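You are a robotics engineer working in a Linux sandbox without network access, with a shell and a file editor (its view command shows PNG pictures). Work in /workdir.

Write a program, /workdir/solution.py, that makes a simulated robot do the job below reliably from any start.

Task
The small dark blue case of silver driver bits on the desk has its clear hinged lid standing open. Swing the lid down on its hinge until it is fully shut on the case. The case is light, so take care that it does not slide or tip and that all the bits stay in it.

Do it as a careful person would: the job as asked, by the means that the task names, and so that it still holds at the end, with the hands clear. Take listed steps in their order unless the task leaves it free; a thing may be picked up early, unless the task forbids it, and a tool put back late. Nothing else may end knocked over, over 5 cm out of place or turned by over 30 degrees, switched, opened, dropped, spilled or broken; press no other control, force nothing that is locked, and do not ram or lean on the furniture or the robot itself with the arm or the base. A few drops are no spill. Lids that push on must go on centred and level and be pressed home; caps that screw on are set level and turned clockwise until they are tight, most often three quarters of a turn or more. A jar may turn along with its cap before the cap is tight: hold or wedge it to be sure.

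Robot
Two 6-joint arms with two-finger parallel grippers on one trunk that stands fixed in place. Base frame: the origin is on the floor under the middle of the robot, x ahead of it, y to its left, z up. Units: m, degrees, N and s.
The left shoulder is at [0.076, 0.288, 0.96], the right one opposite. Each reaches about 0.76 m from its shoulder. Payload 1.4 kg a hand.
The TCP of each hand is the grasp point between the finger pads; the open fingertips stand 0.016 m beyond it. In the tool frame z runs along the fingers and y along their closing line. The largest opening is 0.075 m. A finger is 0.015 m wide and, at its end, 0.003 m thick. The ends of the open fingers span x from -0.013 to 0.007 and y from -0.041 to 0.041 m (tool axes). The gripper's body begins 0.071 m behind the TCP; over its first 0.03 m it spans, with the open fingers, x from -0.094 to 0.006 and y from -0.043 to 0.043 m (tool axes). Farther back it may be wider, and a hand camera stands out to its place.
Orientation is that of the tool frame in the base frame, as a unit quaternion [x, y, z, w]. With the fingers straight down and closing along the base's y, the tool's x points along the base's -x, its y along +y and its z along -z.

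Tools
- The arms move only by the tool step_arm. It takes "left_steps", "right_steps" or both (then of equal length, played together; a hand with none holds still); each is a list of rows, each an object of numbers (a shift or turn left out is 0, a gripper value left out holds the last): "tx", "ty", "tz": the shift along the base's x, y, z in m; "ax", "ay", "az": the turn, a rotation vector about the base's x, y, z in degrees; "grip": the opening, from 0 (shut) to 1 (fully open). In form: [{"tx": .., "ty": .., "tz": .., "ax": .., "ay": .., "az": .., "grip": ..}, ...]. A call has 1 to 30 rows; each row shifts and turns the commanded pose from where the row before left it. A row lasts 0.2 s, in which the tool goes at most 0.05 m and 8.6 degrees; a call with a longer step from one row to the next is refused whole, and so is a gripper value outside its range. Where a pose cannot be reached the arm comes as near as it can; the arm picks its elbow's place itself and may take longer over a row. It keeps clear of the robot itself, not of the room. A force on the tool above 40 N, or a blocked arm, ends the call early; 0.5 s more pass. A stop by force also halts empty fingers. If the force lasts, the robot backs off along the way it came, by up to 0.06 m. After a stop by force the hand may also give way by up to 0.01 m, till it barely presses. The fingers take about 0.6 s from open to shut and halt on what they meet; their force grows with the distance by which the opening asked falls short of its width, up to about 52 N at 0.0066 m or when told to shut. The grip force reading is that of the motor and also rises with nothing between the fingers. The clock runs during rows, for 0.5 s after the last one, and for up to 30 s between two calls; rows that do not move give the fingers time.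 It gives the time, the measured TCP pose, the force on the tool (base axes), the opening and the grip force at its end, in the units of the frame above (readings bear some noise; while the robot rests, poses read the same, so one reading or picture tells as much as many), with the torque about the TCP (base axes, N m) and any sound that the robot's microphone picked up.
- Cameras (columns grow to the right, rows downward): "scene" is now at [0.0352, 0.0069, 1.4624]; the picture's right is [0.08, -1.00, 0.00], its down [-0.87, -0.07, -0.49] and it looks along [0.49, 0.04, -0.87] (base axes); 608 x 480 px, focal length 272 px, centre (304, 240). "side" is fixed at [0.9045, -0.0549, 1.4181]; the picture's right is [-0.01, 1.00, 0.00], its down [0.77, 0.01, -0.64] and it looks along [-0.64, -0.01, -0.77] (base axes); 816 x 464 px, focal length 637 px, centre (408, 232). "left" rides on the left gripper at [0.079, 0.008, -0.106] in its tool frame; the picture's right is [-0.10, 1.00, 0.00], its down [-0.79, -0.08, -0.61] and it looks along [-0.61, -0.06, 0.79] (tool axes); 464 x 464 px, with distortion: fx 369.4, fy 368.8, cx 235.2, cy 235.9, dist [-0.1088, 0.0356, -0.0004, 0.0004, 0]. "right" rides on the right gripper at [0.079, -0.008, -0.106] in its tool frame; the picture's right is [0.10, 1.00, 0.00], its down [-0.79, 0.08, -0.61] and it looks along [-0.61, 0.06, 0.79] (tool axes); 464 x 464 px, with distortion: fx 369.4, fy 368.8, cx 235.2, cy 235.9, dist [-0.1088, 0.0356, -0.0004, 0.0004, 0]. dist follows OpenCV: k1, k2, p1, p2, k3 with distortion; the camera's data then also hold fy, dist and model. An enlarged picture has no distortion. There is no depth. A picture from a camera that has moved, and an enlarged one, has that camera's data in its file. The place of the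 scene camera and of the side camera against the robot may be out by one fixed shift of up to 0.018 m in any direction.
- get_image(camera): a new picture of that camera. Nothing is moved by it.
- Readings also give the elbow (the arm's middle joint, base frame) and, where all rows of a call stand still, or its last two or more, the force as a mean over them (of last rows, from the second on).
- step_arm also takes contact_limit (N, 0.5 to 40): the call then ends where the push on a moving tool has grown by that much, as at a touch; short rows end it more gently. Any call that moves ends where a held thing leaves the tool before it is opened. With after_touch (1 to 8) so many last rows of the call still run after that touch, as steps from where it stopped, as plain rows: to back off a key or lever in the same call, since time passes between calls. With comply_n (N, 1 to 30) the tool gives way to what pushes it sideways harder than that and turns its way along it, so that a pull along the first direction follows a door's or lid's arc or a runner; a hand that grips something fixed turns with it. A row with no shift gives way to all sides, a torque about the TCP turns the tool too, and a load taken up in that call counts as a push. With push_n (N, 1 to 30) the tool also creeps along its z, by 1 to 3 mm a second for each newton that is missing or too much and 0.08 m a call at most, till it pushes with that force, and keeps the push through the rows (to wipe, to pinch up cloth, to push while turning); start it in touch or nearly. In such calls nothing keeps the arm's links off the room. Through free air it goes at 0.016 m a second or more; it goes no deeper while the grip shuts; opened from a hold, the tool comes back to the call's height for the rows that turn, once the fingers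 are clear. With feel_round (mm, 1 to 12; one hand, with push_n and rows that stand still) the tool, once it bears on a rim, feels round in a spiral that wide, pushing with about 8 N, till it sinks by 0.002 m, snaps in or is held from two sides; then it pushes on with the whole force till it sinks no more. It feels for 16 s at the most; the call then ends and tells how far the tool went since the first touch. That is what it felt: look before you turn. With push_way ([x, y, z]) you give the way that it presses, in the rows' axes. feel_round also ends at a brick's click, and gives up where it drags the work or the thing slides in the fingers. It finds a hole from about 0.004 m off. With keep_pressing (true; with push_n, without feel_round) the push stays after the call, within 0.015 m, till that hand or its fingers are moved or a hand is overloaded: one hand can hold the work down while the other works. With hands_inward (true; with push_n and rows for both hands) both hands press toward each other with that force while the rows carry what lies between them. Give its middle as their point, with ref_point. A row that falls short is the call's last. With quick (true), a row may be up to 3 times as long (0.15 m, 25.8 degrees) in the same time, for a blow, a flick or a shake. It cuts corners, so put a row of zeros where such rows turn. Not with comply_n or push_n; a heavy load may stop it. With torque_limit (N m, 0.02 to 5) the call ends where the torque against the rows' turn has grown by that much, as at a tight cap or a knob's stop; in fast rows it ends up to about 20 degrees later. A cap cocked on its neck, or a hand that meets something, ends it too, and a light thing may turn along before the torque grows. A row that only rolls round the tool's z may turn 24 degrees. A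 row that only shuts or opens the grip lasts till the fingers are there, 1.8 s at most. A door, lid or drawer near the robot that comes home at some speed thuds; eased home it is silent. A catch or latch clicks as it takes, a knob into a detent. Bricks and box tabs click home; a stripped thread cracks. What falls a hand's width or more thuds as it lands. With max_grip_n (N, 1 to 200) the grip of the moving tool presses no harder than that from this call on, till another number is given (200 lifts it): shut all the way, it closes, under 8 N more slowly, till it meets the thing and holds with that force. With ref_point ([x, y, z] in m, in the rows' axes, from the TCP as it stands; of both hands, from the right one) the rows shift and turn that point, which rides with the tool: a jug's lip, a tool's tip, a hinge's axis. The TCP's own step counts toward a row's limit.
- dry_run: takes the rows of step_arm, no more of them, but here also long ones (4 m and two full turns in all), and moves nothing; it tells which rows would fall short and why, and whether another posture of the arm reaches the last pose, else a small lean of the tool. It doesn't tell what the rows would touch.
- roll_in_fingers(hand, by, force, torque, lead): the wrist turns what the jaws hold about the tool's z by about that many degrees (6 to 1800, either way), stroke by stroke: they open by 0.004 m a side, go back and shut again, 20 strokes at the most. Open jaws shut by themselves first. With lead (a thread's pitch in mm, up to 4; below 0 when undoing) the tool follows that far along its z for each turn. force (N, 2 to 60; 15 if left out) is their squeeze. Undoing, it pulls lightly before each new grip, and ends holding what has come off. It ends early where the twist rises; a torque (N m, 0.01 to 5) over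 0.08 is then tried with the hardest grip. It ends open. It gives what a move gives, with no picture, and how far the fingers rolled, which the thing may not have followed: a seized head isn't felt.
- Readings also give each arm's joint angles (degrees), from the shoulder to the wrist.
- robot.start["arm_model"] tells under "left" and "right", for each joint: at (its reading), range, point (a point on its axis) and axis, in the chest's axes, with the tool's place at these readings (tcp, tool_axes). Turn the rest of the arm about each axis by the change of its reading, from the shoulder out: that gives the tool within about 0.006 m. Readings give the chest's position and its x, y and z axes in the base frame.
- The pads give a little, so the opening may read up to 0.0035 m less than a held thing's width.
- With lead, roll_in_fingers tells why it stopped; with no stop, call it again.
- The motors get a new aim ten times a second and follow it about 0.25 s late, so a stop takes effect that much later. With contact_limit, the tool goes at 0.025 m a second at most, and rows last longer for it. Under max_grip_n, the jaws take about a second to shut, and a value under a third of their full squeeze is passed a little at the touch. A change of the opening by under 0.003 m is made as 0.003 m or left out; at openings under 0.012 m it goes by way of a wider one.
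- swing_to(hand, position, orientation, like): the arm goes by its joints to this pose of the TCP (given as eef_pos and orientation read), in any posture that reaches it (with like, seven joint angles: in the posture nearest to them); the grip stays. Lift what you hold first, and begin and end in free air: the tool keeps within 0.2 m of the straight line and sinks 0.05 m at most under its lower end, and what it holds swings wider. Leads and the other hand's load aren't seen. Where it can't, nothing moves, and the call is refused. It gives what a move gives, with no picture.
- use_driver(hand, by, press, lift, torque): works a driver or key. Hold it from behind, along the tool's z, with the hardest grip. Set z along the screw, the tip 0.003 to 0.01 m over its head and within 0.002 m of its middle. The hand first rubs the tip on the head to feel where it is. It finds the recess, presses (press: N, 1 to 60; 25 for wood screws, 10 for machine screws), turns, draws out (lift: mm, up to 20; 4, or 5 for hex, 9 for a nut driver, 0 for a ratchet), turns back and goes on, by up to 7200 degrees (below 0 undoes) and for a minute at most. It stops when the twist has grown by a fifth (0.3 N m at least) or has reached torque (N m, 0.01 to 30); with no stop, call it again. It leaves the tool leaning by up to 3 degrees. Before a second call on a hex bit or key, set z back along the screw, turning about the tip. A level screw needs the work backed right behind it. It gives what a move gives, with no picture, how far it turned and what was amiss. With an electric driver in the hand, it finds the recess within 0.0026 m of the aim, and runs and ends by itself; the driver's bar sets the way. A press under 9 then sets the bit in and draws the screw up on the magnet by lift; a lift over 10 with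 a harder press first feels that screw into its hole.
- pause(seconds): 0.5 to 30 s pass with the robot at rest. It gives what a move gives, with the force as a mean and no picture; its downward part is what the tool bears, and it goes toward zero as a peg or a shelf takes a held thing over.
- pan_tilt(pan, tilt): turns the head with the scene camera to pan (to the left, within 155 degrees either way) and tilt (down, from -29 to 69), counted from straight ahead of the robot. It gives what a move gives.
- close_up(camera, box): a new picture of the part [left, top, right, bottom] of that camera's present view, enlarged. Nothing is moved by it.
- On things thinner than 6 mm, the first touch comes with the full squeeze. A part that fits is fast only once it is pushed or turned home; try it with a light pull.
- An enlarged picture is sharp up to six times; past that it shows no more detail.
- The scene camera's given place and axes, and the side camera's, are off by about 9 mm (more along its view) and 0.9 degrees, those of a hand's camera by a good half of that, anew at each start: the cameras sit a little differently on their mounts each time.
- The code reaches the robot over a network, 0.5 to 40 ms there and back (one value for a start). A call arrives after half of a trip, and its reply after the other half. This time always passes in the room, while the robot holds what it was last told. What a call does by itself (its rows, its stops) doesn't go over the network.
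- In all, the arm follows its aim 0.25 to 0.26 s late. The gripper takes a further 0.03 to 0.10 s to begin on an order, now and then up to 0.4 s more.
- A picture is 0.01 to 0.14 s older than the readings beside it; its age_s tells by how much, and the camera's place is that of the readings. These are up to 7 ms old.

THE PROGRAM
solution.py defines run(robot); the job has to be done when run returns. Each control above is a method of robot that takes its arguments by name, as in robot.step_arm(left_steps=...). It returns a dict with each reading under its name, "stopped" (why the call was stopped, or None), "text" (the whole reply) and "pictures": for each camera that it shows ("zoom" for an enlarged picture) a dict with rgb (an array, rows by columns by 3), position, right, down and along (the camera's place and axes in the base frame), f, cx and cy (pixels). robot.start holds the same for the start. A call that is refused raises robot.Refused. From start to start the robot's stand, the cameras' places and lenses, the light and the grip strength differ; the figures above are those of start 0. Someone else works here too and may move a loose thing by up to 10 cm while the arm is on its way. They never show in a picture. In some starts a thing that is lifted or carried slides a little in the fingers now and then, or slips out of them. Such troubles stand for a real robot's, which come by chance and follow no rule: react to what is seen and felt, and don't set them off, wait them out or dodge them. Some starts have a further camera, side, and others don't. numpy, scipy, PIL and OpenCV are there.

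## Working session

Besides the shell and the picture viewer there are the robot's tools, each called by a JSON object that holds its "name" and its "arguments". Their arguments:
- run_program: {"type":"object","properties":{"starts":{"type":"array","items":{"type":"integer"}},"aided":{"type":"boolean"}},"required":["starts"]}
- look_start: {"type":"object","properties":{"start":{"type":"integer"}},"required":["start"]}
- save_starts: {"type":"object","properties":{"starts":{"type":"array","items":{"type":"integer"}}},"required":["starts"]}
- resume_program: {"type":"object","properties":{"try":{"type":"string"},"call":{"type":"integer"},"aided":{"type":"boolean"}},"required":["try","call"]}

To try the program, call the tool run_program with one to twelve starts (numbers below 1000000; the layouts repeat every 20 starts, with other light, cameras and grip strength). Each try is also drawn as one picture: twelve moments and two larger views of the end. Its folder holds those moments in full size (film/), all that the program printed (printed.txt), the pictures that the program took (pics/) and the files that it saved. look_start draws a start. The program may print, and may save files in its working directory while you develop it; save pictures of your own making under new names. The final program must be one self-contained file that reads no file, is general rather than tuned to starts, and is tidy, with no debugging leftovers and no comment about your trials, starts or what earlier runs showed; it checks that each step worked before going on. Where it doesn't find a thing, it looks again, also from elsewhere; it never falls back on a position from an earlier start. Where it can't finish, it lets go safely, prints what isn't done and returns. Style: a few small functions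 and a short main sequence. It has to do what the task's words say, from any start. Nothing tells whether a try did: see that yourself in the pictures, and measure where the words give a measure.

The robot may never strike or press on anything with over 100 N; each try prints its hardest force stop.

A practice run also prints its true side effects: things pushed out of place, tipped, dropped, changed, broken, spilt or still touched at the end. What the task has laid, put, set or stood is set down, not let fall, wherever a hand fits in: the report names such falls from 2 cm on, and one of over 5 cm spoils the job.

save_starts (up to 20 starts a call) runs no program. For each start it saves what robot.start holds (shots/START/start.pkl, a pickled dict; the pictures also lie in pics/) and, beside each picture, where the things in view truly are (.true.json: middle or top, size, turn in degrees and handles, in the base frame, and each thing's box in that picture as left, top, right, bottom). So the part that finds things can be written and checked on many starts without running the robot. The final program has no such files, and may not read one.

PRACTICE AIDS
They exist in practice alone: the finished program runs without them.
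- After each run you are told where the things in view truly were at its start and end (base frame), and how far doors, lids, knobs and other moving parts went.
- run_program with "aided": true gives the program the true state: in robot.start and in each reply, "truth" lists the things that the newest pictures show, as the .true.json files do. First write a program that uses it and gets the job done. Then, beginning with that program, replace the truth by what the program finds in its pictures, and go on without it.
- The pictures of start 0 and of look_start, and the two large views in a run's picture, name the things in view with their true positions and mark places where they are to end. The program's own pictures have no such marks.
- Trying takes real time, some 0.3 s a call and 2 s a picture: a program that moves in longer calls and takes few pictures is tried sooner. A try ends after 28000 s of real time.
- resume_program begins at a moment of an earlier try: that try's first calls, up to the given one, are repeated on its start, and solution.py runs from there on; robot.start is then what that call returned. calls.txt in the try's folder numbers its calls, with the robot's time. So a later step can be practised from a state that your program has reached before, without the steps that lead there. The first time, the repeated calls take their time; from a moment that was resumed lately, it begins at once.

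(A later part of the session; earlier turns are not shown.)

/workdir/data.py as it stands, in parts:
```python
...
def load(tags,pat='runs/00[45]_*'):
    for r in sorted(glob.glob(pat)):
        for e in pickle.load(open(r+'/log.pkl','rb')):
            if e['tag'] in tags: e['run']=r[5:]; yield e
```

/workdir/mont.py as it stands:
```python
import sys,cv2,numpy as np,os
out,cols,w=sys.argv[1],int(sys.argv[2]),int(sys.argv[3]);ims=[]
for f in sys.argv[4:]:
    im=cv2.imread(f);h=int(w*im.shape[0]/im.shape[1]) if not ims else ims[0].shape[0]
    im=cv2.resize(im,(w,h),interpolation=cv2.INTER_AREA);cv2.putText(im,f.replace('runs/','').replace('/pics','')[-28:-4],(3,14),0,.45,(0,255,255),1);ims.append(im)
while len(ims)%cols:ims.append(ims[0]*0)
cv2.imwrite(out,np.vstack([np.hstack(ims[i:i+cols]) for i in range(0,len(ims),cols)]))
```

```bash
cd /workdir && cat > dev.py <<'E'
"""Shut the hinged lid of the driver bit case with the shut fingers of one hand.

The case's frame has its origin in the middle of the hinge, x pointing away from the lid's tab,
y along the hinge and z up. The lid's angle is 0 when it is shut.
"""
import itertools
from collections import namedtuple

import cv2
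import numpy as np
from scipy.ndimage import map_coordinates, uniform_filter1d
from scipy.optimize import least_squares
from scipy.spatial.transform import Rotation

TRAY_CORNERS = np.array(list(itertools.product((-0.072, 0.0), (-0.062, 0.062), (-0.022, -0.002))))
TAB_RADIUS = 0.0755                      # from the hinge to the blue tab on the lid's free edge
FINGERTIP = np.array([0.007, 0, 0.016])  # the lower edge of the shut fingertips, from the TCP
OVERLAP = 0.025                          # how far the fingertips reach past the lid's free edge
EASE_ANGLE = 28                          # from here on the lid is eased down by feel
SHUT_ANGLE = 1.0                         # a picture cannot tell less than this from 0
PARK = {"right": (0.28, -0.27, 0.99), "left": (0.28, 0.27, 0.99)}
HEAD_VIEWS = ((0, 50), (20, 50), (-20, 50), (0, 38), (0, 62))  # pan, tilt
ROUNDS = 7

Case = namedtuple("Case", "hinge turn angle")
Pose = namedtuple("Pose", "place turn")


class Trouble(Exception):
    """The job cannot go on."""


def about(axis, degrees):
    return Rotation.from_euler(axis, degrees, degrees=True)


def tab_point(angle):
    """Where the tab is in the case's frame at an angle (or at many angles) of the lid."""
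    a = np.radians(angle)
    return TAB_RADIUS * np.stack([-np.cos(a), 0 * a, np.sin(a)], -1)


# ---------------------------------------------------------------- seeing

def zoom(robot, camera, box):
    return robot.close_up(camera=camera, box=box)["pictures"]["zoom"]


def project(pic, case, points):
    """Pixels of points that are given in the case's frame."""
    d = case.hinge + case.turn.apply(np.reshape(points, (-1, 3))) - pic["position"]
    xy = np.c_[d @ pic["right"], d @ pic["down"]] / (d @ pic["along"])[:, None]
    return (pic["f"] * xy + (pic["cx"], pic["cy"])).reshape(np.shape(points)[:-1] + (2,)) - 0.5


def sample(image, px):
    return map_coordinates(image, [px[..., 1], px[..., 0]], order=1, mode="nearest")


def balanced(pic):
    """The picture's colours, scaled so that the pale desk is 1."""
    rgb = cv2.GaussianBlur(pic["rgb"].astype(np.float32), (0, 0), 1.0) + 4
    tint = rgb.max(2) / rgb.min(2)
    grey = rgb[tint <= max(1.35, np.median(tint))]
    return rgb / np.median(grey[grey[:, 1] >= np.median(grey[:, 1])], axis=0)


def blue_outlines(rgb):
    blue = np.log(rgb[..., 2] / rgb[..., 0]) * (rgb[..., 1] < 0.6)
    for level in (0.2, 0.28, 0.36, 0.46):
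        mask = cv2.morphologyEx((blue > level).astype(np.uint8), cv2.MORPH_CLOSE, np.ones((3, 3)))
        for contour in cv2.findContours(mask, cv2.RETR_EXTERNAL, cv2.CHAIN_APPROX_SIMPLE)[0]:
            if cv2.contourArea(contour) > 600:
                yield cv2.convexHull(contour)[:, 0].astype(float)


def fit_outline(pic, outline, turn):
    """Place the tray roughly so that it fills an outline. Gives the misfit and the case."""
    ways = np.array([[np.cos(a), np.sin(a)] for a in np.radians(range(0, 360, 15))]).T
    extent, size = (outline @ ways).max(0), np.ptp(outline, axis=0).max()
    u, v = ((outline.max(0) + outline.min(0)) / 2 - (pic["cx"], pic["cy"])) / pic["f"]
    depth = np.linalg.norm(np.ptp(TRAY_CORNERS, axis=0)) * pic["f"] / size
    middle = pic["position"] + depth * (pic["along"] + u * pic["right"] + v * pic["down"])

    def placed(x):
        turned = about("z", x[3]) * turn
        return Case(middle + x[:3] / 1000 - turned.apply(TRAY_CORNERS.mean(0)), turned, None)

    def gaps(x):
        return ((project(pic, placed(x), TRAY_CORNERS) @ ways).max(0) - extent) / size

    fit = least_squares(gaps, np.zeros(4), loss="soft_l1", f_scale=0.02, x_scale="jac", max_nfev=25)
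    return np.abs(fit.fun).mean(), placed(fit.x)


def silhouette(pic, case):
    """Points on the tray's silhouette, with their outward normals in the picture."""
    px = project(pic, case, TRAY_CORNERS)
    ring = cv2.convexHull(px.astype(np.float32), returnPoints=False)[:, 0]
    points, normals = [], []
    for a, b in zip(ring, np.roll(ring, -1)):
        edge, (du, dv) = TRAY_CORNERS[b] - TRAY_CORNERS[a], px[b] - px[a]
        for t in np.linspace(0.1, 0.9, 2 + int(np.linalg.norm(edge) / 0.006)):
            points.append(TRAY_CORNERS[a] + t * edge)
            normals.append(np.array([dv, -du]) / np.hypot(du, dv))
    return np.array(points), np.array(normals)


def fit_edges(pic, light, start, may_tilt):
    """Snap the silhouette to dark-to-light edges. Gives the share that lies on one, and the case."""
    def placed(x):
        turn = Rotation.from_rotvec(x[3:] * (may_tilt, may_tilt, 1), degrees=True)
        return Case(start.hinge + x[:3] / 1000, turn * start.turn, None)

    def gaps(x):
        return ((project(pic, placed(x), points) - edges) * normals).sum(1)[strong]

    px_per_m = pic["f"] / np.linalg.norm(start.hinge - pic["position"])
    x = np.zeros(6)
    for search in (0.008, 0.004, 0.002):
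        points, normals = silhouette(pic, placed(x))
        steps = np.arange(-search * px_per_m - 1, search * px_per_m + 1, 0.25)
        lines = project(pic, placed(x), points)[:, None] + steps[:, None] * normals[:, None]
        rise = sample(light, lines + 1.5 * normals[:, None]) - sample(light, lines - 1.5 * normals[:, None])
        edges, strong = lines[np.arange(len(lines)), rise.argmax(1)], rise.max(1) > 0.12
        x = least_squares(lambda x: np.r_[gaps(x), x[3:5] / 3, x / 1000], x,
                          loss="soft_l1", f_scale=0.5, max_nfev=20).x
    return (np.abs(gaps(x)) < 1 + 0.0008 * px_per_m).sum() / len(points), placed(x)


def find_tab(pic, case, track, play):
    """Which point of a track (a third of a mm apart) shows the tab, or None.

    The tab is a plain bar, 30 mm wide and unlike both its flanks; it may lie `play` mm to the side.
    """
    across = np.arange(-28 - play, 29 + play)
    px = project(pic, case, track[:, None] + np.outer(across, [0, 0.001, 0]))
    strip = np.dstack([sample(channel, px) for channel in np.log(balanced(pic)).transpose(2, 0, 1)])

    def contrast(shift):
        parts = [strip[:, np.abs(across - shift - middle) <= half] for middle, half in ((0, 12), (23, 5), (-23, 5))]
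        colour = parts[0].mean(1, keepdims=True)
        bar, left, right = (np.sqrt(((part - colour) ** 2).mean((1, 2))) for part in parts)
        return np.minimum(left, right) - 1.5 * bar

    scores = uniform_filter1d([contrast(shift) for shift in range(-play, play + 1)], 14, axis=1).max(0)
    print("    tab clarity %.2f" % scores.max())  # DEBUG
    return scores.argmax() if scores.max() > 0.1 else None


def find_case(pic, turns, near, within, may_tilt=False):
    """The blue tray that shows best near a point, or None. Its angle is None if no tab shows."""
    rgb = balanced(pic)
    rough = [fit_outline(pic, outline, turn) for outline in blue_outlines(rgb) for turn in turns]
    rough = [(misfit, c) for misfit, c in rough if misfit < 0.06 and np.linalg.norm(c.hinge - near) < within]
    fits = [fit_edges(pic, rgb[..., 0], c, may_tilt) for _, c in sorted(rough, key=lambda fit: fit[0])[:4]]
    support, case = max(fits, key=lambda fit: fit[0], default=(0, None))
    print("    support %.2f" % support)  # DEBUG
    if support < 0.8:
        return None
    angles = np.arange(-8, 112, 0.25)
    found = find_tab(pic, case, tab_point(angles), play=3)
    return case._replace(angle=None if found is None else angles[found])


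# ---------------------------------------------------------------- moving

class Arm:
    """One arm, with the pose it was last told (aim) and the pose its motors read (at)."""

    def __init__(self, robot, hand):
        self.robot, self.hand = robot, hand
        self.aim = self.at = self.reading(robot.start)
        self.skew = None  # how level things look turned in this hand's camera
        self.stretch = 0  # degrees of further lean that the hand needs to reach the case

    def reading(self, reply):
        return Pose(np.array(reply[self.hand + "_eef_pos"]), Rotation.from_quat(reply[self.hand + "_orientation"]))

    def rows(self, poses, shift, turn):
        """Rows that lead through the poses in steps of at most `shift` m and `turn` degrees."""
        rows = []
        for a, b in zip([self.aim, *poses], poses):
            d, w = b.place - a.place, (b.turn * a.turn.inv()).as_rotvec(degrees=True)
            n = int(np.ceil(max(np.linalg.norm(d) / shift, np.linalg.norm(w) / turn, 1)))
            rows += [dict(zip(("tx", "ty", "tz", "ax", "ay", "az"), (np.r_[d, w] / n).tolist()))] * n
        return rows

    def reaches(self, *poses):
        reply = self.robot.dry_run(**{self.hand + "_steps": self.rows(poses, 1, 180)})
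        return "would fall short" not in reply["text"]

    def move(self, *poses, shift=0.025, grip=None):
        rows = self.rows(poses, shift, 5)
        if grip is not None:
            rows[0] = dict(rows[0], grip=grip)
        for first in range(0, len(rows), 30):
            reply = self.robot.step_arm(**{self.hand + "_steps": rows[first:first + 30]})
            self.at = self.reading(reply)
            if reply.get("heard"): print("  heard", reply["heard"])  # DEBUG
            if reply["stopped"] or "out of reach" in reply["text"]:
                self.aim = self.at
                raise Trouble(f"the {self.hand} arm stopped short ({reply['stopped'] or 'out of reach'})")
        self.aim = poses[-1]

    def nudge(self, by, shift=0.025):
        self.move(Pose(self.aim.place + by, self.aim.turn), shift=shift)

    def park(self):
        """Up, back toward the robot, then aside: clear of the desk and out of the head's view."""
        (x, y, _), (back, side, high) = self.aim.place, PARK[self.hand]
        self.move(Pose(np.array([x, y, high]), self.aim.turn), Pose(np.array([back, y, high]), leaning(0)),
                  Pose(np.array([back, side, high]), leaning(0)))
        self.skew = None


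def leaning(lean):
    """The tool's turn with the fingers leaning forward from straight down."""
    return about("y", 180 - lean)


def tip_pose(case, tip, lean):
    """The pose that puts the fingertips at a point of the case's frame."""
    turn = case.turn * leaning(lean)
    return Pose(case.hinge + case.turn.apply(tip) - turn.apply(FINGERTIP), turn)


def lean_at(arm, angle):
    """The hand leans most where it reaches farthest, and stays steep near the desk."""
    return 45 + arm.stretch * np.interp(angle, (0, 90), (0.25, 1))


def view_pose(case):
    return tip_pose(case, (-0.15, 0, 0.13), 30)


def hover_pose(arm, case):
    return tip_pose(case, tab_point(case.angle) + (0, 0, 0.04), lean_at(arm, case.angle))


def push_pose(arm, case, angle):
    """The fingers' side on the lid's edge while the lid is steep, then their tips on its top."""
    lean = lean_at(arm, angle)
    slope = np.radians(max(lean, 90 - angle))
    return tip_pose(case, tab_point(angle) + OVERLAP * np.array([np.sin(slope), 0, -np.cos(slope)]), lean)


def swing_path(arm, case):
    """From clear behind the lid along its arc, down to where it is eased shut."""
    start = max(case.angle + 15, EASE_ANGLE)
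    angles = np.linspace(start, EASE_ANGLE, 1 + int(np.ceil((start - EASE_ANGLE) / 5)))
    return [push_pose(arm, case, angle) for angle in angles]


def choose_arm(arms, case, spare):
    """The arm that can do the whole swing with the least lean and some reach to spare, or None."""
    farther = Case(case.hinge + case.turn.apply([spare, 0, 0]), case.turn, 90 if case.angle is None else case.angle)
    for stretch, arm in itertools.product((0, 8, 16, 24), arms):
        arm.stretch = stretch
        if arm.reaches(view_pose(farther), hover_pose(arm, farther), *swing_path(arm, farther)[::3],
                       push_pose(arm, farther, -25)):
            print("  arm", arm.hand, stretch)  # DEBUG
            return arm
    return None


# ---------------------------------------------------------------- the steps

def survey(robot):
    """Find the case with the head's camera, looking round if need be."""
    for pan, tilt in HEAD_VIEWS:
        robot.pan_tilt(pan=pan, tilt=tilt)
        pic = zoom(robot, "scene", [204, 161, 404, 319])
        case = find_case(pic, [about("z", a) for a in (-60, 0, 60)], robot.start["chest position"], 1.0)
        if case is not None:
            print("  head", case.hinge.round(4), case.turn.as_rotvec(degrees=True).round(1), case.angle)  # DEBUG
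            return case
    raise Trouble("the case was not found")


def approach(robot, arms):
    """Clear the view, find the case and bring a hand before it. Gives that arm and the case."""
    for arm in arms:
        arm.park()
    case = survey(robot)
    arm = choose_arm(arms, case, 0.02) or choose_arm(arms, case, 0)
    if arm is None:
        raise Trouble("the case is out of reach")
    view, (back, _, high) = view_pose(case), PARK[arm.hand]
    arm.move(Pose(np.array([back, view.place[1], high]), case.turn * leaning(10)), view, grip=1)
    return arm, case


def inspect(arm, case):
    """Measure the case's place and the lid's angle with the hand's camera; None if it is not there.

    The case stands level, so a tilt in the picture is the hand's own error, and is taken out.
    """
    pic = zoom(arm.robot, arm.hand, [42, 0, 422, 380])
    first = arm.skew is None
    seen = find_case(pic, [case.turn if first else arm.skew * case.turn], case.hinge, 0.15, may_tilt=first)
    if seen is None or seen.angle is None or (seen.turn * case.turn.inv()).magnitude() > np.radians(12):
        return None
    arm.skew = seen.turn * case.turn.inv()
    print("  hand", (arm.at.place + arm.skew.inv().apply(seen.hinge - arm.at.place)).round(4), arm.skew.as_rotvec(degrees=True).round(1), seen.angle)  # DEBUG
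    return Case(arm.at.place + arm.skew.inv().apply(seen.hinge - arm.at.place), case.turn, seen.angle)


def reach_over(arm, case):
    """Bring the shut fingers over the tab and look at it again.

    Gives the case, lowered if the tab shows lower from there; None if the tab is gone.
    """
    arm.move(hover_pose(arm, case), grip=0)
    pic = zoom(arm.robot, arm.hand, [82, 0, 382, 300])
    seen = Case(arm.at.place + arm.skew.apply(case.hinge - arm.at.place), arm.skew * case.turn, None)
    rises = np.outer(np.linspace(-0.02, 0.02, 121), [0, 0, 1])
    found = find_tab(pic, seen, tab_point(case.angle) + rises, play=15)
    print("  hover", found and round(rises[found, 2] * 1000, 1))  # DEBUG
    if found is None or abs(rises[found, 2]) > 0.013:
        return None
    return case._replace(hinge=case.hinge + np.minimum(rises[found], 0))


def ease_shut(arm, case):
    """Lower the fingertips on the lid by small steps till they no longer follow.

    The joints' friction alone lets them trail by up to a centimetre.
    """
    heights = [np.inf, arm.at.place[2]]
    lags = []  # DEBUG
    for _ in range(22):
        arm.nudge(case.turn.apply([-0.001, 0, -0.003]), shift=0.0011)
        heights.append(arm.at.place[2])
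        trail, sunk = heights[-1] - arm.aim.place[2], heights[-3] - heights[-1]
        lags.append(round(trail * 1000))  # DEBUG
        if trail > 0.022 or (trail > 0.012 and sunk < 0.0015):
            break
    print("  ease", lags, "tip %.1f" % ((heights[-1] - tip_pose(case, (0, 0, 0.002), lean_at(arm, EASE_ANGLE)).place[2]) * 1000))  # DEBUG


def push_lid(arm, case):
    """Swing the lid down if the case is still in its place, and come back to look at it."""
    checked = reach_over(arm, case)
    if checked is not None:
        arm.move(*swing_path(arm, checked), shift=0.006)
        ease_shut(arm, checked)
        arm.nudge(case.turn.apply([0.008, 0, 0.055]))
    arm.move(view_pose(case), grip=1)


def shut_lid(robot, arms):
    case = None
    for _ in range(ROUNDS):
        if case is None:
            arm, case = approach(robot, arms)
        case = inspect(arm, case)
        if case is not None and case.angle < SHUT_ANGLE:
            return
        if case is not None and choose_arm([arm], case, 0.005):
            push_lid(arm, case)
        else:
            case = None
    raise Trouble("the lid was not seen shut")


def run(robot):
    arms = [Arm(robot, hand) for hand in PARK]
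    try:
        shut_lid(robot, arms)
        print("The lid is shut.")
    except (Trouble, robot.Refused) as trouble:
        print(f"Not done: shutting the lid, since {trouble}.")
    for arm in arms:
        try:
            arm.park()
        except (Trouble, robot.Refused) as trouble:
            print(f"Not done: parking the {arm.hand} arm, since {trouble}.")
E
cp dev.py solution.py; python3 -c "import solution"
```

```text
(no output)
```

{"name": "run_program", "arguments": {"starts": [22,23,25,27]}}

```text
start 22: the program ran to its end; ended at 42 s after 28 calls; force stops 0; side effects: none; picture: runs/007_start22/film.png
truly, at the start (base frame, m): driver bit case lid middle [0.581, -0.012, 0.808], turned to 75.0 degrees (shut 0.0, open 100.0); heat shrink sleeve middle [0.503, 0.113, 0.752], turned -114.0 degrees; heat shrink sleeve middle [0.495, 0.183, 0.752], turned -88.0 degrees; purple cordless drill chuck middle [0.498, -0.337, 0.943], turned to -0.0 degrees (shut 0.0, open 360.0); heat shrink sleeve middle [0.523, 0.116, 0.752], turned -118.0 degrees; heat shrink sleeve middle [0.515, 0.186, 0.752], turned -92.0 degrees; heat shrink sleeve middle [0.543, 0.119, 0.752], turned -122.0 degrees; size one driver bit middle [0.541, 0.029, 0.756], turned 13.0 degrees; heat shrink sleeve middle [0.535, 0.189, 0.752], turned -96.0 degrees; size two driver bit middle [0.546, 0.019, 0.756], turned 14.0 degrees; size three driver bit middle [0.55, 0.009, 0.756], turned 15.0 degrees; heat shrink sleeve middle [0.563, 0.122, 0.752], turned -126.0 degrees; size four driver bit middle [0.549, -0.003, 0.756], turned 13.0 degrees; heat shrink sleeve middle [0.555, 0.192, 0.752], turned -100.0 degrees; size five driver bit middle [0.554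, -0.013, 0.756], turned 14.0 degrees; black test lead middle [0.572, 0.147, 0.752]
truly, at the end (base frame, m): driver bit case lid middle [0.554, -0.018, 0.772], turned to -0.0 degrees (shut 0.0, open 100.0); purple cordless drill chuck middle [0.498, -0.337, 0.943], turned to -0.0 degrees (shut 0.0, open 360.0); purple cordless drill trigger middle [0.504, -0.404, 0.901], slid to -0.0 (shut 0.0, open 0.008); purple cordless drill middle [0.505, -0.422, 0.883], turned -175.0 degrees; heat shrink sleeve middle [0.495, 0.183, 0.752], turned -88.0 degrees; heat shrink sleeve middle [0.515, 0.186, 0.752], turned -92.0 degrees; black storage tote middle [0.55, 0.395, 0.835], turned -177.0 degrees; drill battery pack middle [0.505, -0.419, 0.772], turned -175.0 degrees; heat shrink sleeve middle [0.535, 0.189, 0.752], turned -96.0 degrees; heat shrink sleeve middle [0.503, 0.113, 0.752], turned -114.0 degrees; black tape roll middle [0.564, -0.236, 0.765], turned 180.0 degrees; heat shrink sleeve middle [0.555, 0.192, 0.752], turned -100.0 degrees; heat shrink sleeve middle [0.523, 0.116, 0.752], turned -118.0 degrees; steel drive cage middle [0.55, 0.395, 0.774], turned -175.0 degrees; heat shrink sleeve middle [0.543, 0.119, 0.752], turned -122.0 degrees; heat shrink sleeve middle [0.575, 0.195, 0.752], turned -104.0 degrees
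truly, parts that move: driver bit case lid turns from 0 (shut) to 100 (open) degrees: 75 at the start, -0 to 75 on the way, -0 at the end; purple cordless drill chuck turns from 0 (shut) to 360 (open) degrees: -0 at the start, -0 to -0 on the way, -0 at the end; purple cordless drill trigger slides from 0 (shut) to 8 (open) mm: -0 at the start, -0 to -0 on the way, -0 at the end
    support 1.00
    tab clarity 0.52
  head [ 0.6143 -0.0158  0.7366] [ 0.   0.  14.6] 76.25
  arm right 0
    support 1.00
    tab clarity 1.45
  hand [ 0.5959 -0.0064  0.7707] [ 2.   2.9 -2.9] 74.5
  arm right 0
    tab clarity 1.27
  hover -1.7
  heard thud
  ease [-5, -3, 0, 0, 2, 4, 6, 7, 9, 12, 15] tip 3.2
    support 1.00
    tab clarity 0.29
  hand [ 0.5931 -0.0043  0.7737] [ 2.   2.9 -3. ] -0.25
The lid is shut.

start 23: the program ran to its end; ended at 43 s after 32 calls; force stops 0; side effects: none; picture: runs/007_start23/film.png
truly, at the start (base frame, m): driver bit case lid middle [0.631, -0.012, 0.808], turned to 75.0 degrees (shut 0.0, open 100.0); heat shrink sleeve middle [0.545, 0.183, 0.752], turned -88.0 degrees; heat shrink sleeve middle [0.553, 0.113, 0.752], turned -114.0 degrees; heat shrink sleeve middle [0.565, 0.186, 0.752], turned -92.0 degrees; heat shrink sleeve middle [0.573, 0.116, 0.752], turned -118.0 degrees; heat shrink sleeve middle [0.585, 0.189, 0.752], turned -96.0 degrees; purple cordless drill chuck middle [0.548, -0.337, 0.943], turned to -0.0 degrees (shut 0.0, open 360.0); heat shrink sleeve middle [0.593, 0.119, 0.752], turned -122.0 degrees; heat shrink sleeve middle [0.605, 0.192, 0.752], turned -100.0 degrees; heat shrink sleeve middle [0.613, 0.122, 0.752], turned -126.0 degrees; black test lead middle [0.622, 0.147, 0.752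]; heat shrink sleeve middle [0.625, 0.195, 0.752], turned -104.0 degrees; size one driver bit middle [0.591, 0.029, 0.756], turned 13.0 degrees; size two driver bit middle [0.596, 0.019, 0.756], turned 14.0 degrees; size three driver bit middle [0.6, 0.009, 0.756], turned 15.0 degrees; black storage tote middle [0.6, 0.395, 0.835], turned -177.0 degrees
truly, at the end (base frame, m): driver bit case lid middle [0.604, -0.018, 0.772], turned to -0.0 degrees (shut 0.0, open 100.0); purple cordless drill chuck middle [0.548, -0.337, 0.943], turned to -0.0 degrees (shut 0.0, open 360.0); purple cordless drill trigger middle [0.554, -0.404, 0.901], slid to -0.0 (shut 0.0, open 0.008); purple cordless drill direction switch middle [0.557, -0.444, 0.975], turned to 20.0 degrees (shut -20.0, open 20.0); purple cordless drill middle [0.555, -0.422, 0.883], turned -175.0 degrees; heat shrink sleeve middle [0.545, 0.183, 0.752], turned -88.0 degrees; drill battery pack middle [0.555, -0.419, 0.772], turned -175.0 degrees; heat shrink sleeve middle [0.565, 0.186, 0.752], turned -92.0 degrees; black storage tote middle [0.6, 0.395, 0.835], turned -177.0 degrees; heat shrink sleeve middle [0.553, 0.113, 0.752], turned -114.0 degrees; heat shrink sleeve middle [0.585, 0.189, 0.752], turned -96.0 degrees; black tape roll middle [0.614, -0.236, 0.765], turned 180.0 degrees; heat shrink sleeve middle [0.573, 0.116, 0.752], turned -118.0 degrees; heat shrink sleeve middle [0.605, 0.192, 0.752], turned -100.0 degrees; steel drive cage middle [0.6, 0.395, 0.774], turned -175.0 degrees; heat shrink sleeve middle [0.593, 0.119, 0.752], turned -122.0 degrees
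truly, parts that move: driver bit case lid turns from 0 (shut) to 100 (open) degrees: 75 at the start, -0 to 75 on the way, -0 at the end; purple cordless drill chuck turns from 0 (shut) to 360 (open) degrees: -0 at the start, -0 to -0 on the way, -0 at the end; purple cordless drill trigger slides from 0 (shut) to 8 (open) mm: -0 at the start, -0 to -0 on the way, -0 at the end; telephone star key slides from 0 (shut) to 3 (open) mm: -0 at the start, -0 to -0 on the way, -0 at the end; purple cordless drill direction switch turns from -20 (shut) to 20 (open) degrees: 20 at the start, 20 to 20 on the way, 20 at the end
    support 0.99
    tab clarity 0.52
  head [ 0.6636 -0.0221  0.7685] [ 0.   0.  13.2] 75.75
  arm right 8
    support 1.00
    tab clarity 1.28
  hand [ 0.6523 -0.0031  0.7789] [ 0.9 -0.8 -1.1] 74.5
  arm right 8
    tab clarity 1.22
  hover 1.7
  heard thud
  ease [-5, -3, -1, -1, 0, 1, 2, 4, 7, 8, 12, 14] tip 0.2
    support 1.00
    tab clarity 0.26
  hand [ 0.6489 -0.0016  0.7817] [ 0.9 -0.8 -1.1] -0.5
The lid is shut.

start 25: the program ran to its end; ended at 41 s after 28 calls; force stops 0; side effects: none; picture: runs/007_start25/film.png
truly, at the start (base frame, m): driver bit case lid middle [0.581, 0.038, 0.808], turned to 75.0 degrees (shut 0.0, open 100.0); purple cordless drill chuck middle [0.498, -0.287, 0.943], turned to -0.0 degrees (shut 0.0, open 360.0); heat shrink sleeve middle [0.503, 0.163, 0.752], turned -114.0 degrees; black tape roll middle [0.564, -0.186, 0.765], turned 180.0 degrees; heat shrink sleeve middle [0.495, 0.233, 0.752], turned -88.0 degrees; heat shrink sleeve middle [0.523, 0.166, 0.752], turned -118.0 degrees; size ten driver bit middle [0.565, -0.016, 0.756], turned 13.0 degrees; purple cordless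 drill middle [0.505, -0.372, 0.883], turned -175.0 degrees; size eight driver bit middle [0.562, 0.005, 0.756], turned 14.0 degrees; size nine driver bit middle [0.566, -0.005, 0.756], turned 15.0 degrees; size seven driver bit middle [0.557, 0.015, 0.756], turned 13.0 degrees; heat shrink sleeve middle [0.515, 0.236, 0.752], turned -92.0 degrees; size six driver bit middle [0.558, 0.027, 0.756], turned 15.0 degrees; size five driver bit middle [0.554, 0.037, 0.756], turned 14.0 degrees; size one driver bit middle [0.541, 0.079, 0.756], turned 13.0 degrees; driver bit case middle [0.555, 0.032, 0.76], turned -76.0 degrees
truly, at the end (base frame, m): driver bit case lid middle [0.555, 0.032, 0.772], turned to -0.0 degrees (shut 0.0, open 100.0); purple cordless drill chuck middle [0.498, -0.287, 0.943], turned to -0.0 degrees (shut 0.0, open 360.0); purple cordless drill trigger middle [0.504, -0.354, 0.901], slid to -0.0 (shut 0.0, open 0.008); purple cordless drill middle [0.505, -0.372, 0.883], turned -175.0 degrees; heat shrink sleeve middle [0.495, 0.233, 0.752], turned -88.0 degrees; drill battery pack middle [0.505, -0.369, 0.772], turned -175.0 degrees; heat shrink sleeve middle [0.515, 0.236, 0.752], turned -92.0 degrees; heat shrink sleeve middle [0.503, 0.163, 0.752], turned -114.0 degrees; heat shrink sleeve middle [0.535, 0.239, 0.752], turned -96.0 degrees; heat shrink sleeve middle [0.523, 0.166, 0.752], turned -118.0 degrees; black storage tote middle [0.55, 0.445, 0.835], turned -177.0 degrees; heat shrink sleeve middle [0.555, 0.242, 0.752], turned -100.0 degrees; heat shrink sleeve middle [0.543, 0.169, 0.752], turned -122.0 degrees; black tape roll middle [0.564, -0.186, 0.765], turned 180.0 degrees; heat shrink sleeve middle [0.575, 0.245, 0.752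], turned -104.0 degrees; heat shrink sleeve middle [0.563, 0.172, 0.752], turned -126.0 degrees
truly, parts that move: driver bit case lid turns from 0 (shut) to 100 (open) degrees: 75 at the start, -0 to 75 on the way, -0 at the end; purple cordless drill chuck turns from 0 (shut) to 360 (open) degrees: -0 at the start, -0 to -0 on the way, -0 at the end; purple cordless drill trigger slides from 0 (shut) to 8 (open) mm: -0 at the start, -0 to -0 on the way, -0 at the end
    support 1.00
    tab clarity 0.50
  head [0.5909 0.018  0.7675] [ 0.   0.  13.2] 75.75
  arm right 0
    support 1.00
    tab clarity 1.18
  hand [0.598  0.0504 0.7823] [ 3.3 -2.   0.5] 75.0
  arm right 8
    tab clarity 1.30
  hover 2.7
  heard thud
  ease [-4, -4, -3, -2, -1, 2, 4, 7, 10, 12] tip 4.2
    support 1.00
    tab clarity 0.26
  hand [0.5936 0.0542 0.7856] [ 3.3 -2.   0.4] -0.5
The lid is shut.

start 27: the program ran to its end; ended at 42 s after 31 calls; force stops 0; side effects: none; picture: runs/007_start27/film.png
truly, at the start (base frame, m): driver bit case lid middle [0.631, -0.012, 0.808], turned to 75.0 degrees (shut 0.0, open 100.0); purple cordless drill chuck middle [0.548, -0.337, 0.943], turned to -0.0 degrees (shut 0.0, open 360.0); heat shrink sleeve middle [0.545, 0.183, 0.752], turned -88.0 degrees; heat shrink sleeve middle [0.553, 0.113, 0.752], turned -114.0 degrees; heat shrink sleeve middle [0.565, 0.186, 0.752], turned -92.0 degrees; heat shrink sleeve middle [0.573, 0.116, 0.752], turned -118.0 degrees; heat shrink sleeve middle [0.585, 0.189, 0.752], turned -96.0 degrees; heat shrink sleeve middle [0.593, 0.119, 0.752], turned -122.0 degrees; size one driver bit middle [0.591, 0.029, 0.756], turned 13.0 degrees; size two driver bit middle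 [0.596, 0.019, 0.756], turned 14.0 degrees; heat shrink sleeve middle [0.605, 0.192, 0.752], turned -100.0 degrees; heat shrink sleeve middle [0.613, 0.122, 0.752], turned -126.0 degrees; purple cordless drill trigger middle [0.554, -0.404, 0.901], slid to -0.0 (shut 0.0, open 0.008); size three driver bit middle [0.6, 0.009, 0.756], turned 15.0 degrees; size four driver bit middle [0.599, -0.003, 0.756], turned 13.0 degrees; black test lead middle [0.622, 0.147, 0.752]
truly, at the end (base frame, m): driver bit case lid middle [0.604, -0.018, 0.772], turned to -0.0 degrees (shut 0.0, open 100.0); purple cordless drill chuck middle [0.548, -0.337, 0.943], turned to -0.0 degrees (shut 0.0, open 360.0); purple cordless drill trigger middle [0.554, -0.404, 0.901], slid to -0.0 (shut 0.0, open 0.008); purple cordless drill direction switch middle [0.557, -0.444, 0.975], turned to 20.0 degrees (shut -20.0, open 20.0); purple cordless drill middle [0.555, -0.422, 0.883], turned -175.0 degrees; heat shrink sleeve middle [0.545, 0.183, 0.752], turned -88.0 degrees; drill battery pack middle [0.555, -0.419, 0.772], turned -175.0 degrees; heat shrink sleeve middle [0.565, 0.186, 0.752], turned -92.0 degrees; black storage tote middle [0.6, 0.395, 0.835], turned -177.0 degrees; heat shrink sleeve middle [0.553, 0.113, 0.752], turned -114.0 degrees; heat shrink sleeve middle [0.585, 0.189, 0.752], turned -96.0 degrees; black tape roll middle [0.614, -0.236, 0.765], turned 180.0 degrees; heat shrink sleeve middle [0.573, 0.116, 0.752], turned -118.0 degrees; heat shrink sleeve middle [0.605, 0.192, 0.752], turned -100.0 degrees; steel drive cage middle [0.6, 0.395, 0.774], turned -175.0 degrees; heat shrink sleeve middle [0.593, 0.119, 0.752], turned -122.0 degrees
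truly, parts that move: driver bit case lid turns from 0 (shut) to 100 (open) degrees: 75 at the start, -0 to 75 on the way, -0 at the end; purple cordless drill chuck turns from 0 (shut) to 360 (open) degrees: -0 at the start, -0 to -0 on the way, -0 at the end; purple cordless drill trigger slides from 0 (shut) to 8 (open) mm: -0 at the start, -0 to -0 on the way, -0 at the end; purple cordless drill direction switch turns from -20 (shut) to 20 (open) degrees: 20 at the start, 20 to 20 on the way, 20 at the end; telephone star key slides from 0 (shut) to 3 (open) mm: -0 at the start, -0 to -0 on the way, -0 at the end
    support 1.00
    tab clarity 0.51
  head [ 0.6421 -0.0078  0.7479] [ 0.   0.  14.1] 77.0
  arm right 8
    support 1.00
    tab clarity 1.29
  hand [0.6438 0.0028 0.7795] [ 1.7 -1.3 -1.1] 74.75
  arm right 8
    tab clarity 1.16
  hover 2.3
  ease [-7, -7, -4, -3, -2, 0, 3, 6, 9, 11, 15] tip 3.3
    support 1.00
    tab clarity 0.29
  hand [0.6408 0.0059 0.7827] [ 1.7 -1.3 -1.3] -0.5
The lid is shut.
```

```bash
cd /workdir && cat > last.py <<'E'
import sys,glob,subprocess
fs=[]
for r in sorted(glob.glob('runs/'+sys.argv[1])):
    z=sorted(glob.glob(r+'/pics/*_zoom.png'))
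    fs+= [z[1],z[-1]] if len(sys.argv)>2 else [z[-1]]
subprocess.run(['python3','mont.py','b.png','4','400']+fs)
E
python3 last.py '007_*' both
```

```text
(no output)
```

View /workdir/b.png

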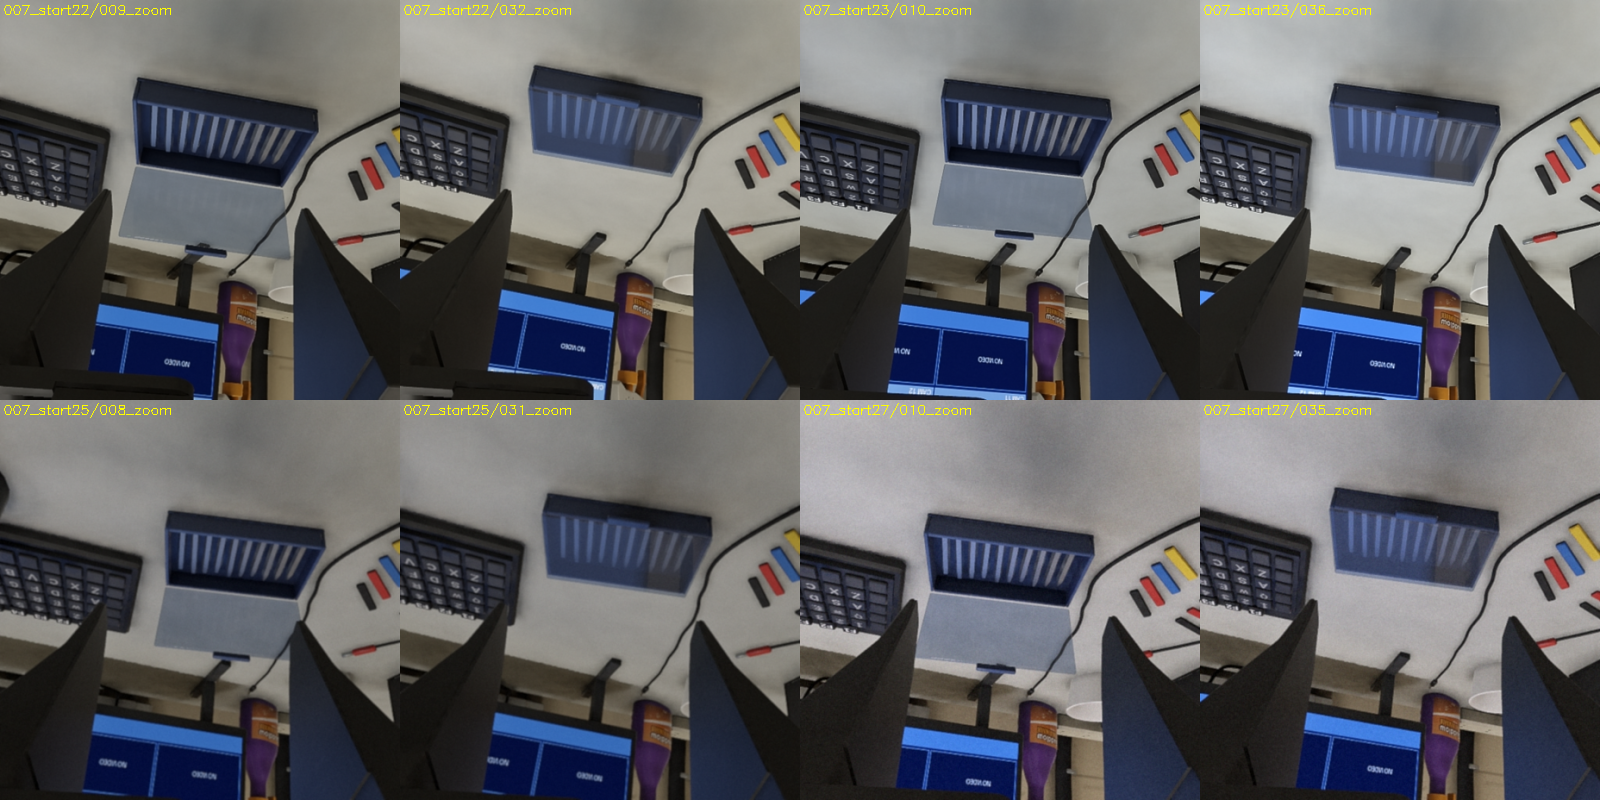

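```bash
cd /workdir && python3 - <<'E'
s=open('dev.py').read()
s=s.replace('''HEAD_VIEWS = ((0, 50), (20, 50), (-20, 50), (0, 38), (0, 62))  # pan, tilt
''','''HEAD_VIEWS = ((0, 50), (20, 50), (-20, 50), (0, 38), (0, 62))  # pan, tilt
HAND_VIEWS = ((-0.15, 0, 0.13), (-0.18, 0.04, 0.15))           # fingertips, in the case's frame
''')
s=s.replace('''def view_pose(case):
    return tip_pose(case, (-0.15, 0, 0.13), 30)
''','''def view_poses(case):
    return [tip_pose(case, tip, 30) for tip in HAND_VIEWS]
''')
s=s.replace("arm.reaches(view_pose(farther), hover","arm.reaches(*view_poses(farther), hover")
s=s.replace('''    view, (back, _, high) = view_pose(case), PARK[arm.hand]
    arm.move(Pose(np.array([back, view.place[1], high]), case.turn * leaning(10)), view, grip=1)
''','''    back, _, high = PARK[arm.hand]
    arm.move(Pose(np.array([back, view_poses(case)[0].place[1], high]), case.turn * leaning(10)))
''')
a=s.index('def inspect(');b=s.index('def reach_over(')
s=s[:a]+'''def inspect(arm, case):
    """Measure the case's place and the lid's angle with the hand's camera; None if it is not there.

    The case stands level, so a tilt in the picture is the hand's own error, and is taken out.
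    """
    first = arm.skew is None
    for view in view_poses(case):
        arm.move(view, grip=1)
        pic = zoom(arm.robot, arm.hand, [42, 0, 422, 380])
        seen = find_case(pic, [case.turn if first else arm.skew * case.turn], case.hinge, 0.15, may_tilt=first)
        if seen and seen.angle is not None and (seen.turn * case.turn.inv()).magnitude() < np.radians(12):
            arm.skew = seen.turn * case.turn.inv()
            print("  hand", (arm.at.place + arm.skew.inv().apply(seen.hinge - arm.at.place)).round(4), arm.skew.as_rotvec(degrees=True).round(1), seen.angle)  # DEBUG
            return Case(arm.at.place + arm.skew.inv().apply(seen.hinge - arm.at.place), case.turn, seen.angle)
    return None


'''+s[b:]
s=s.replace('''    """Swing the lid down if the case is still in its place, and come back to look at it."""
    checked = reach_over(arm, case)
    if checked is not None:
        arm.move(*swing_path(arm, checked), shift=0.006)
        ease_shut(arm, checked)
        arm.nudge(case.turn.apply([0.008, 0, 0.055]))
    arm.move(view_pose(case), grip=1)
''','''    """Swing the lid down and lift off it, provided that the case is still in its place."""
    case = reach_over(arm, case)
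    if case is not None:
        arm.move(*swing_path(arm, case), shift=0.006)
        ease_shut(arm, case)
        arm.nudge(case.turn.apply([0.008, 0, 0.055]))
''')
s=s.replace('shift=0.0011','shift=0.00055')
s=s.replace('bring a hand before it.','line a hand up with it.')
open('dev.py','w').write(s)
E
cat > faults.py <<'E'

# ---- practice-only fault injection
_run, _survey, _inspect, _ease, _swing, _choose, _lean = run, survey, inspect, ease_shut, swing_path, choose_arm, lean_at
def run(robot):
    import zlib
    g=globals(); n={'s':0,'i':0,'e':0}
    key=round(robot.start['head pan, tilt'][0]*10)
    mode=MODES[key]
    print('MODE',key,mode)
    def truth():
        t={x['name']:x for x in robot.get_image(camera='scene').get('truth',[])}
        return t.get('driver bit case lid',{}).get('now')
    if 'head' in mode:
        def sv(robot):
            c=_survey(robot);n['s']+=1
            return c._replace(hinge=c.hinge+[*mode['head'],0]) if n['s']==1 else c
        g['survey']=sv
    def ins(arm,case):
        c=_inspect(arm,case);n['i']+=1;print('   true angle',truth())
        if 'hand' in mode and n['i']<=len(mode['hand']) and c: c=c._replace(hinge=c.hinge+c.turn.apply([*mode['hand'][n['i']-1],0]))
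        return c
    g['inspect']=ins
    if 'ajar' in mode:
        def pl(arm,case):
            n['e']+=1
            case=reach_over(arm,case)
            if case is None: n['e']-=1;return
            if n['e']<=len(mode['ajar']):
                a=mode['ajar'][n['e']-1]
                arm.move(*[push_pose(arm,case,x) for x in np.linspace(max(case.angle+15,28),a,8)],shift=.006)
            else:
                arm.move(*swing_path(arm, case), shift=0.006);ease_shut(arm,case)
            arm.nudge(case.turn.apply([0.008, 0, 0.055]))
        g['push_lid']=pl
    if 'arm' in mode:
        g['choose_arm']=lambda arms,case,spare:_choose([a for a in arms if a.hand==mode['arm']],case,spare)
    if 'stretch' in mode:
        g['lean_at']=lambda arm,angle:45+mode['stretch']*np.interp(angle,(0,90),(.25,1))
    g['ROUNDS']=9
    _run(robot)
E
cat > mk.py <<'E'
import sys,pickle
modes=eval(sys.argv[1])
M={round(pickle.load(open(f'shots/{s}/start.pkl','rb'))['head pan, tilt'][0]*10):m for s,m in modes.items()}
assert len(M)==len(modes)
open('solution.py','w').write(open('dev.py').read()+'\nMODES=%r\n'%M+open('faults.py').read())
E
python3 mk.py "{6:{'head':(0.07,0.07)},9:{'hand':[(0.035,0),(0,0.04),(-0.03,0)]},10:{'ajar':[55,35,18,8,2]},12:{'arm':'left'},13:{'stretch':24}}"
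```

```text
(no output)
```

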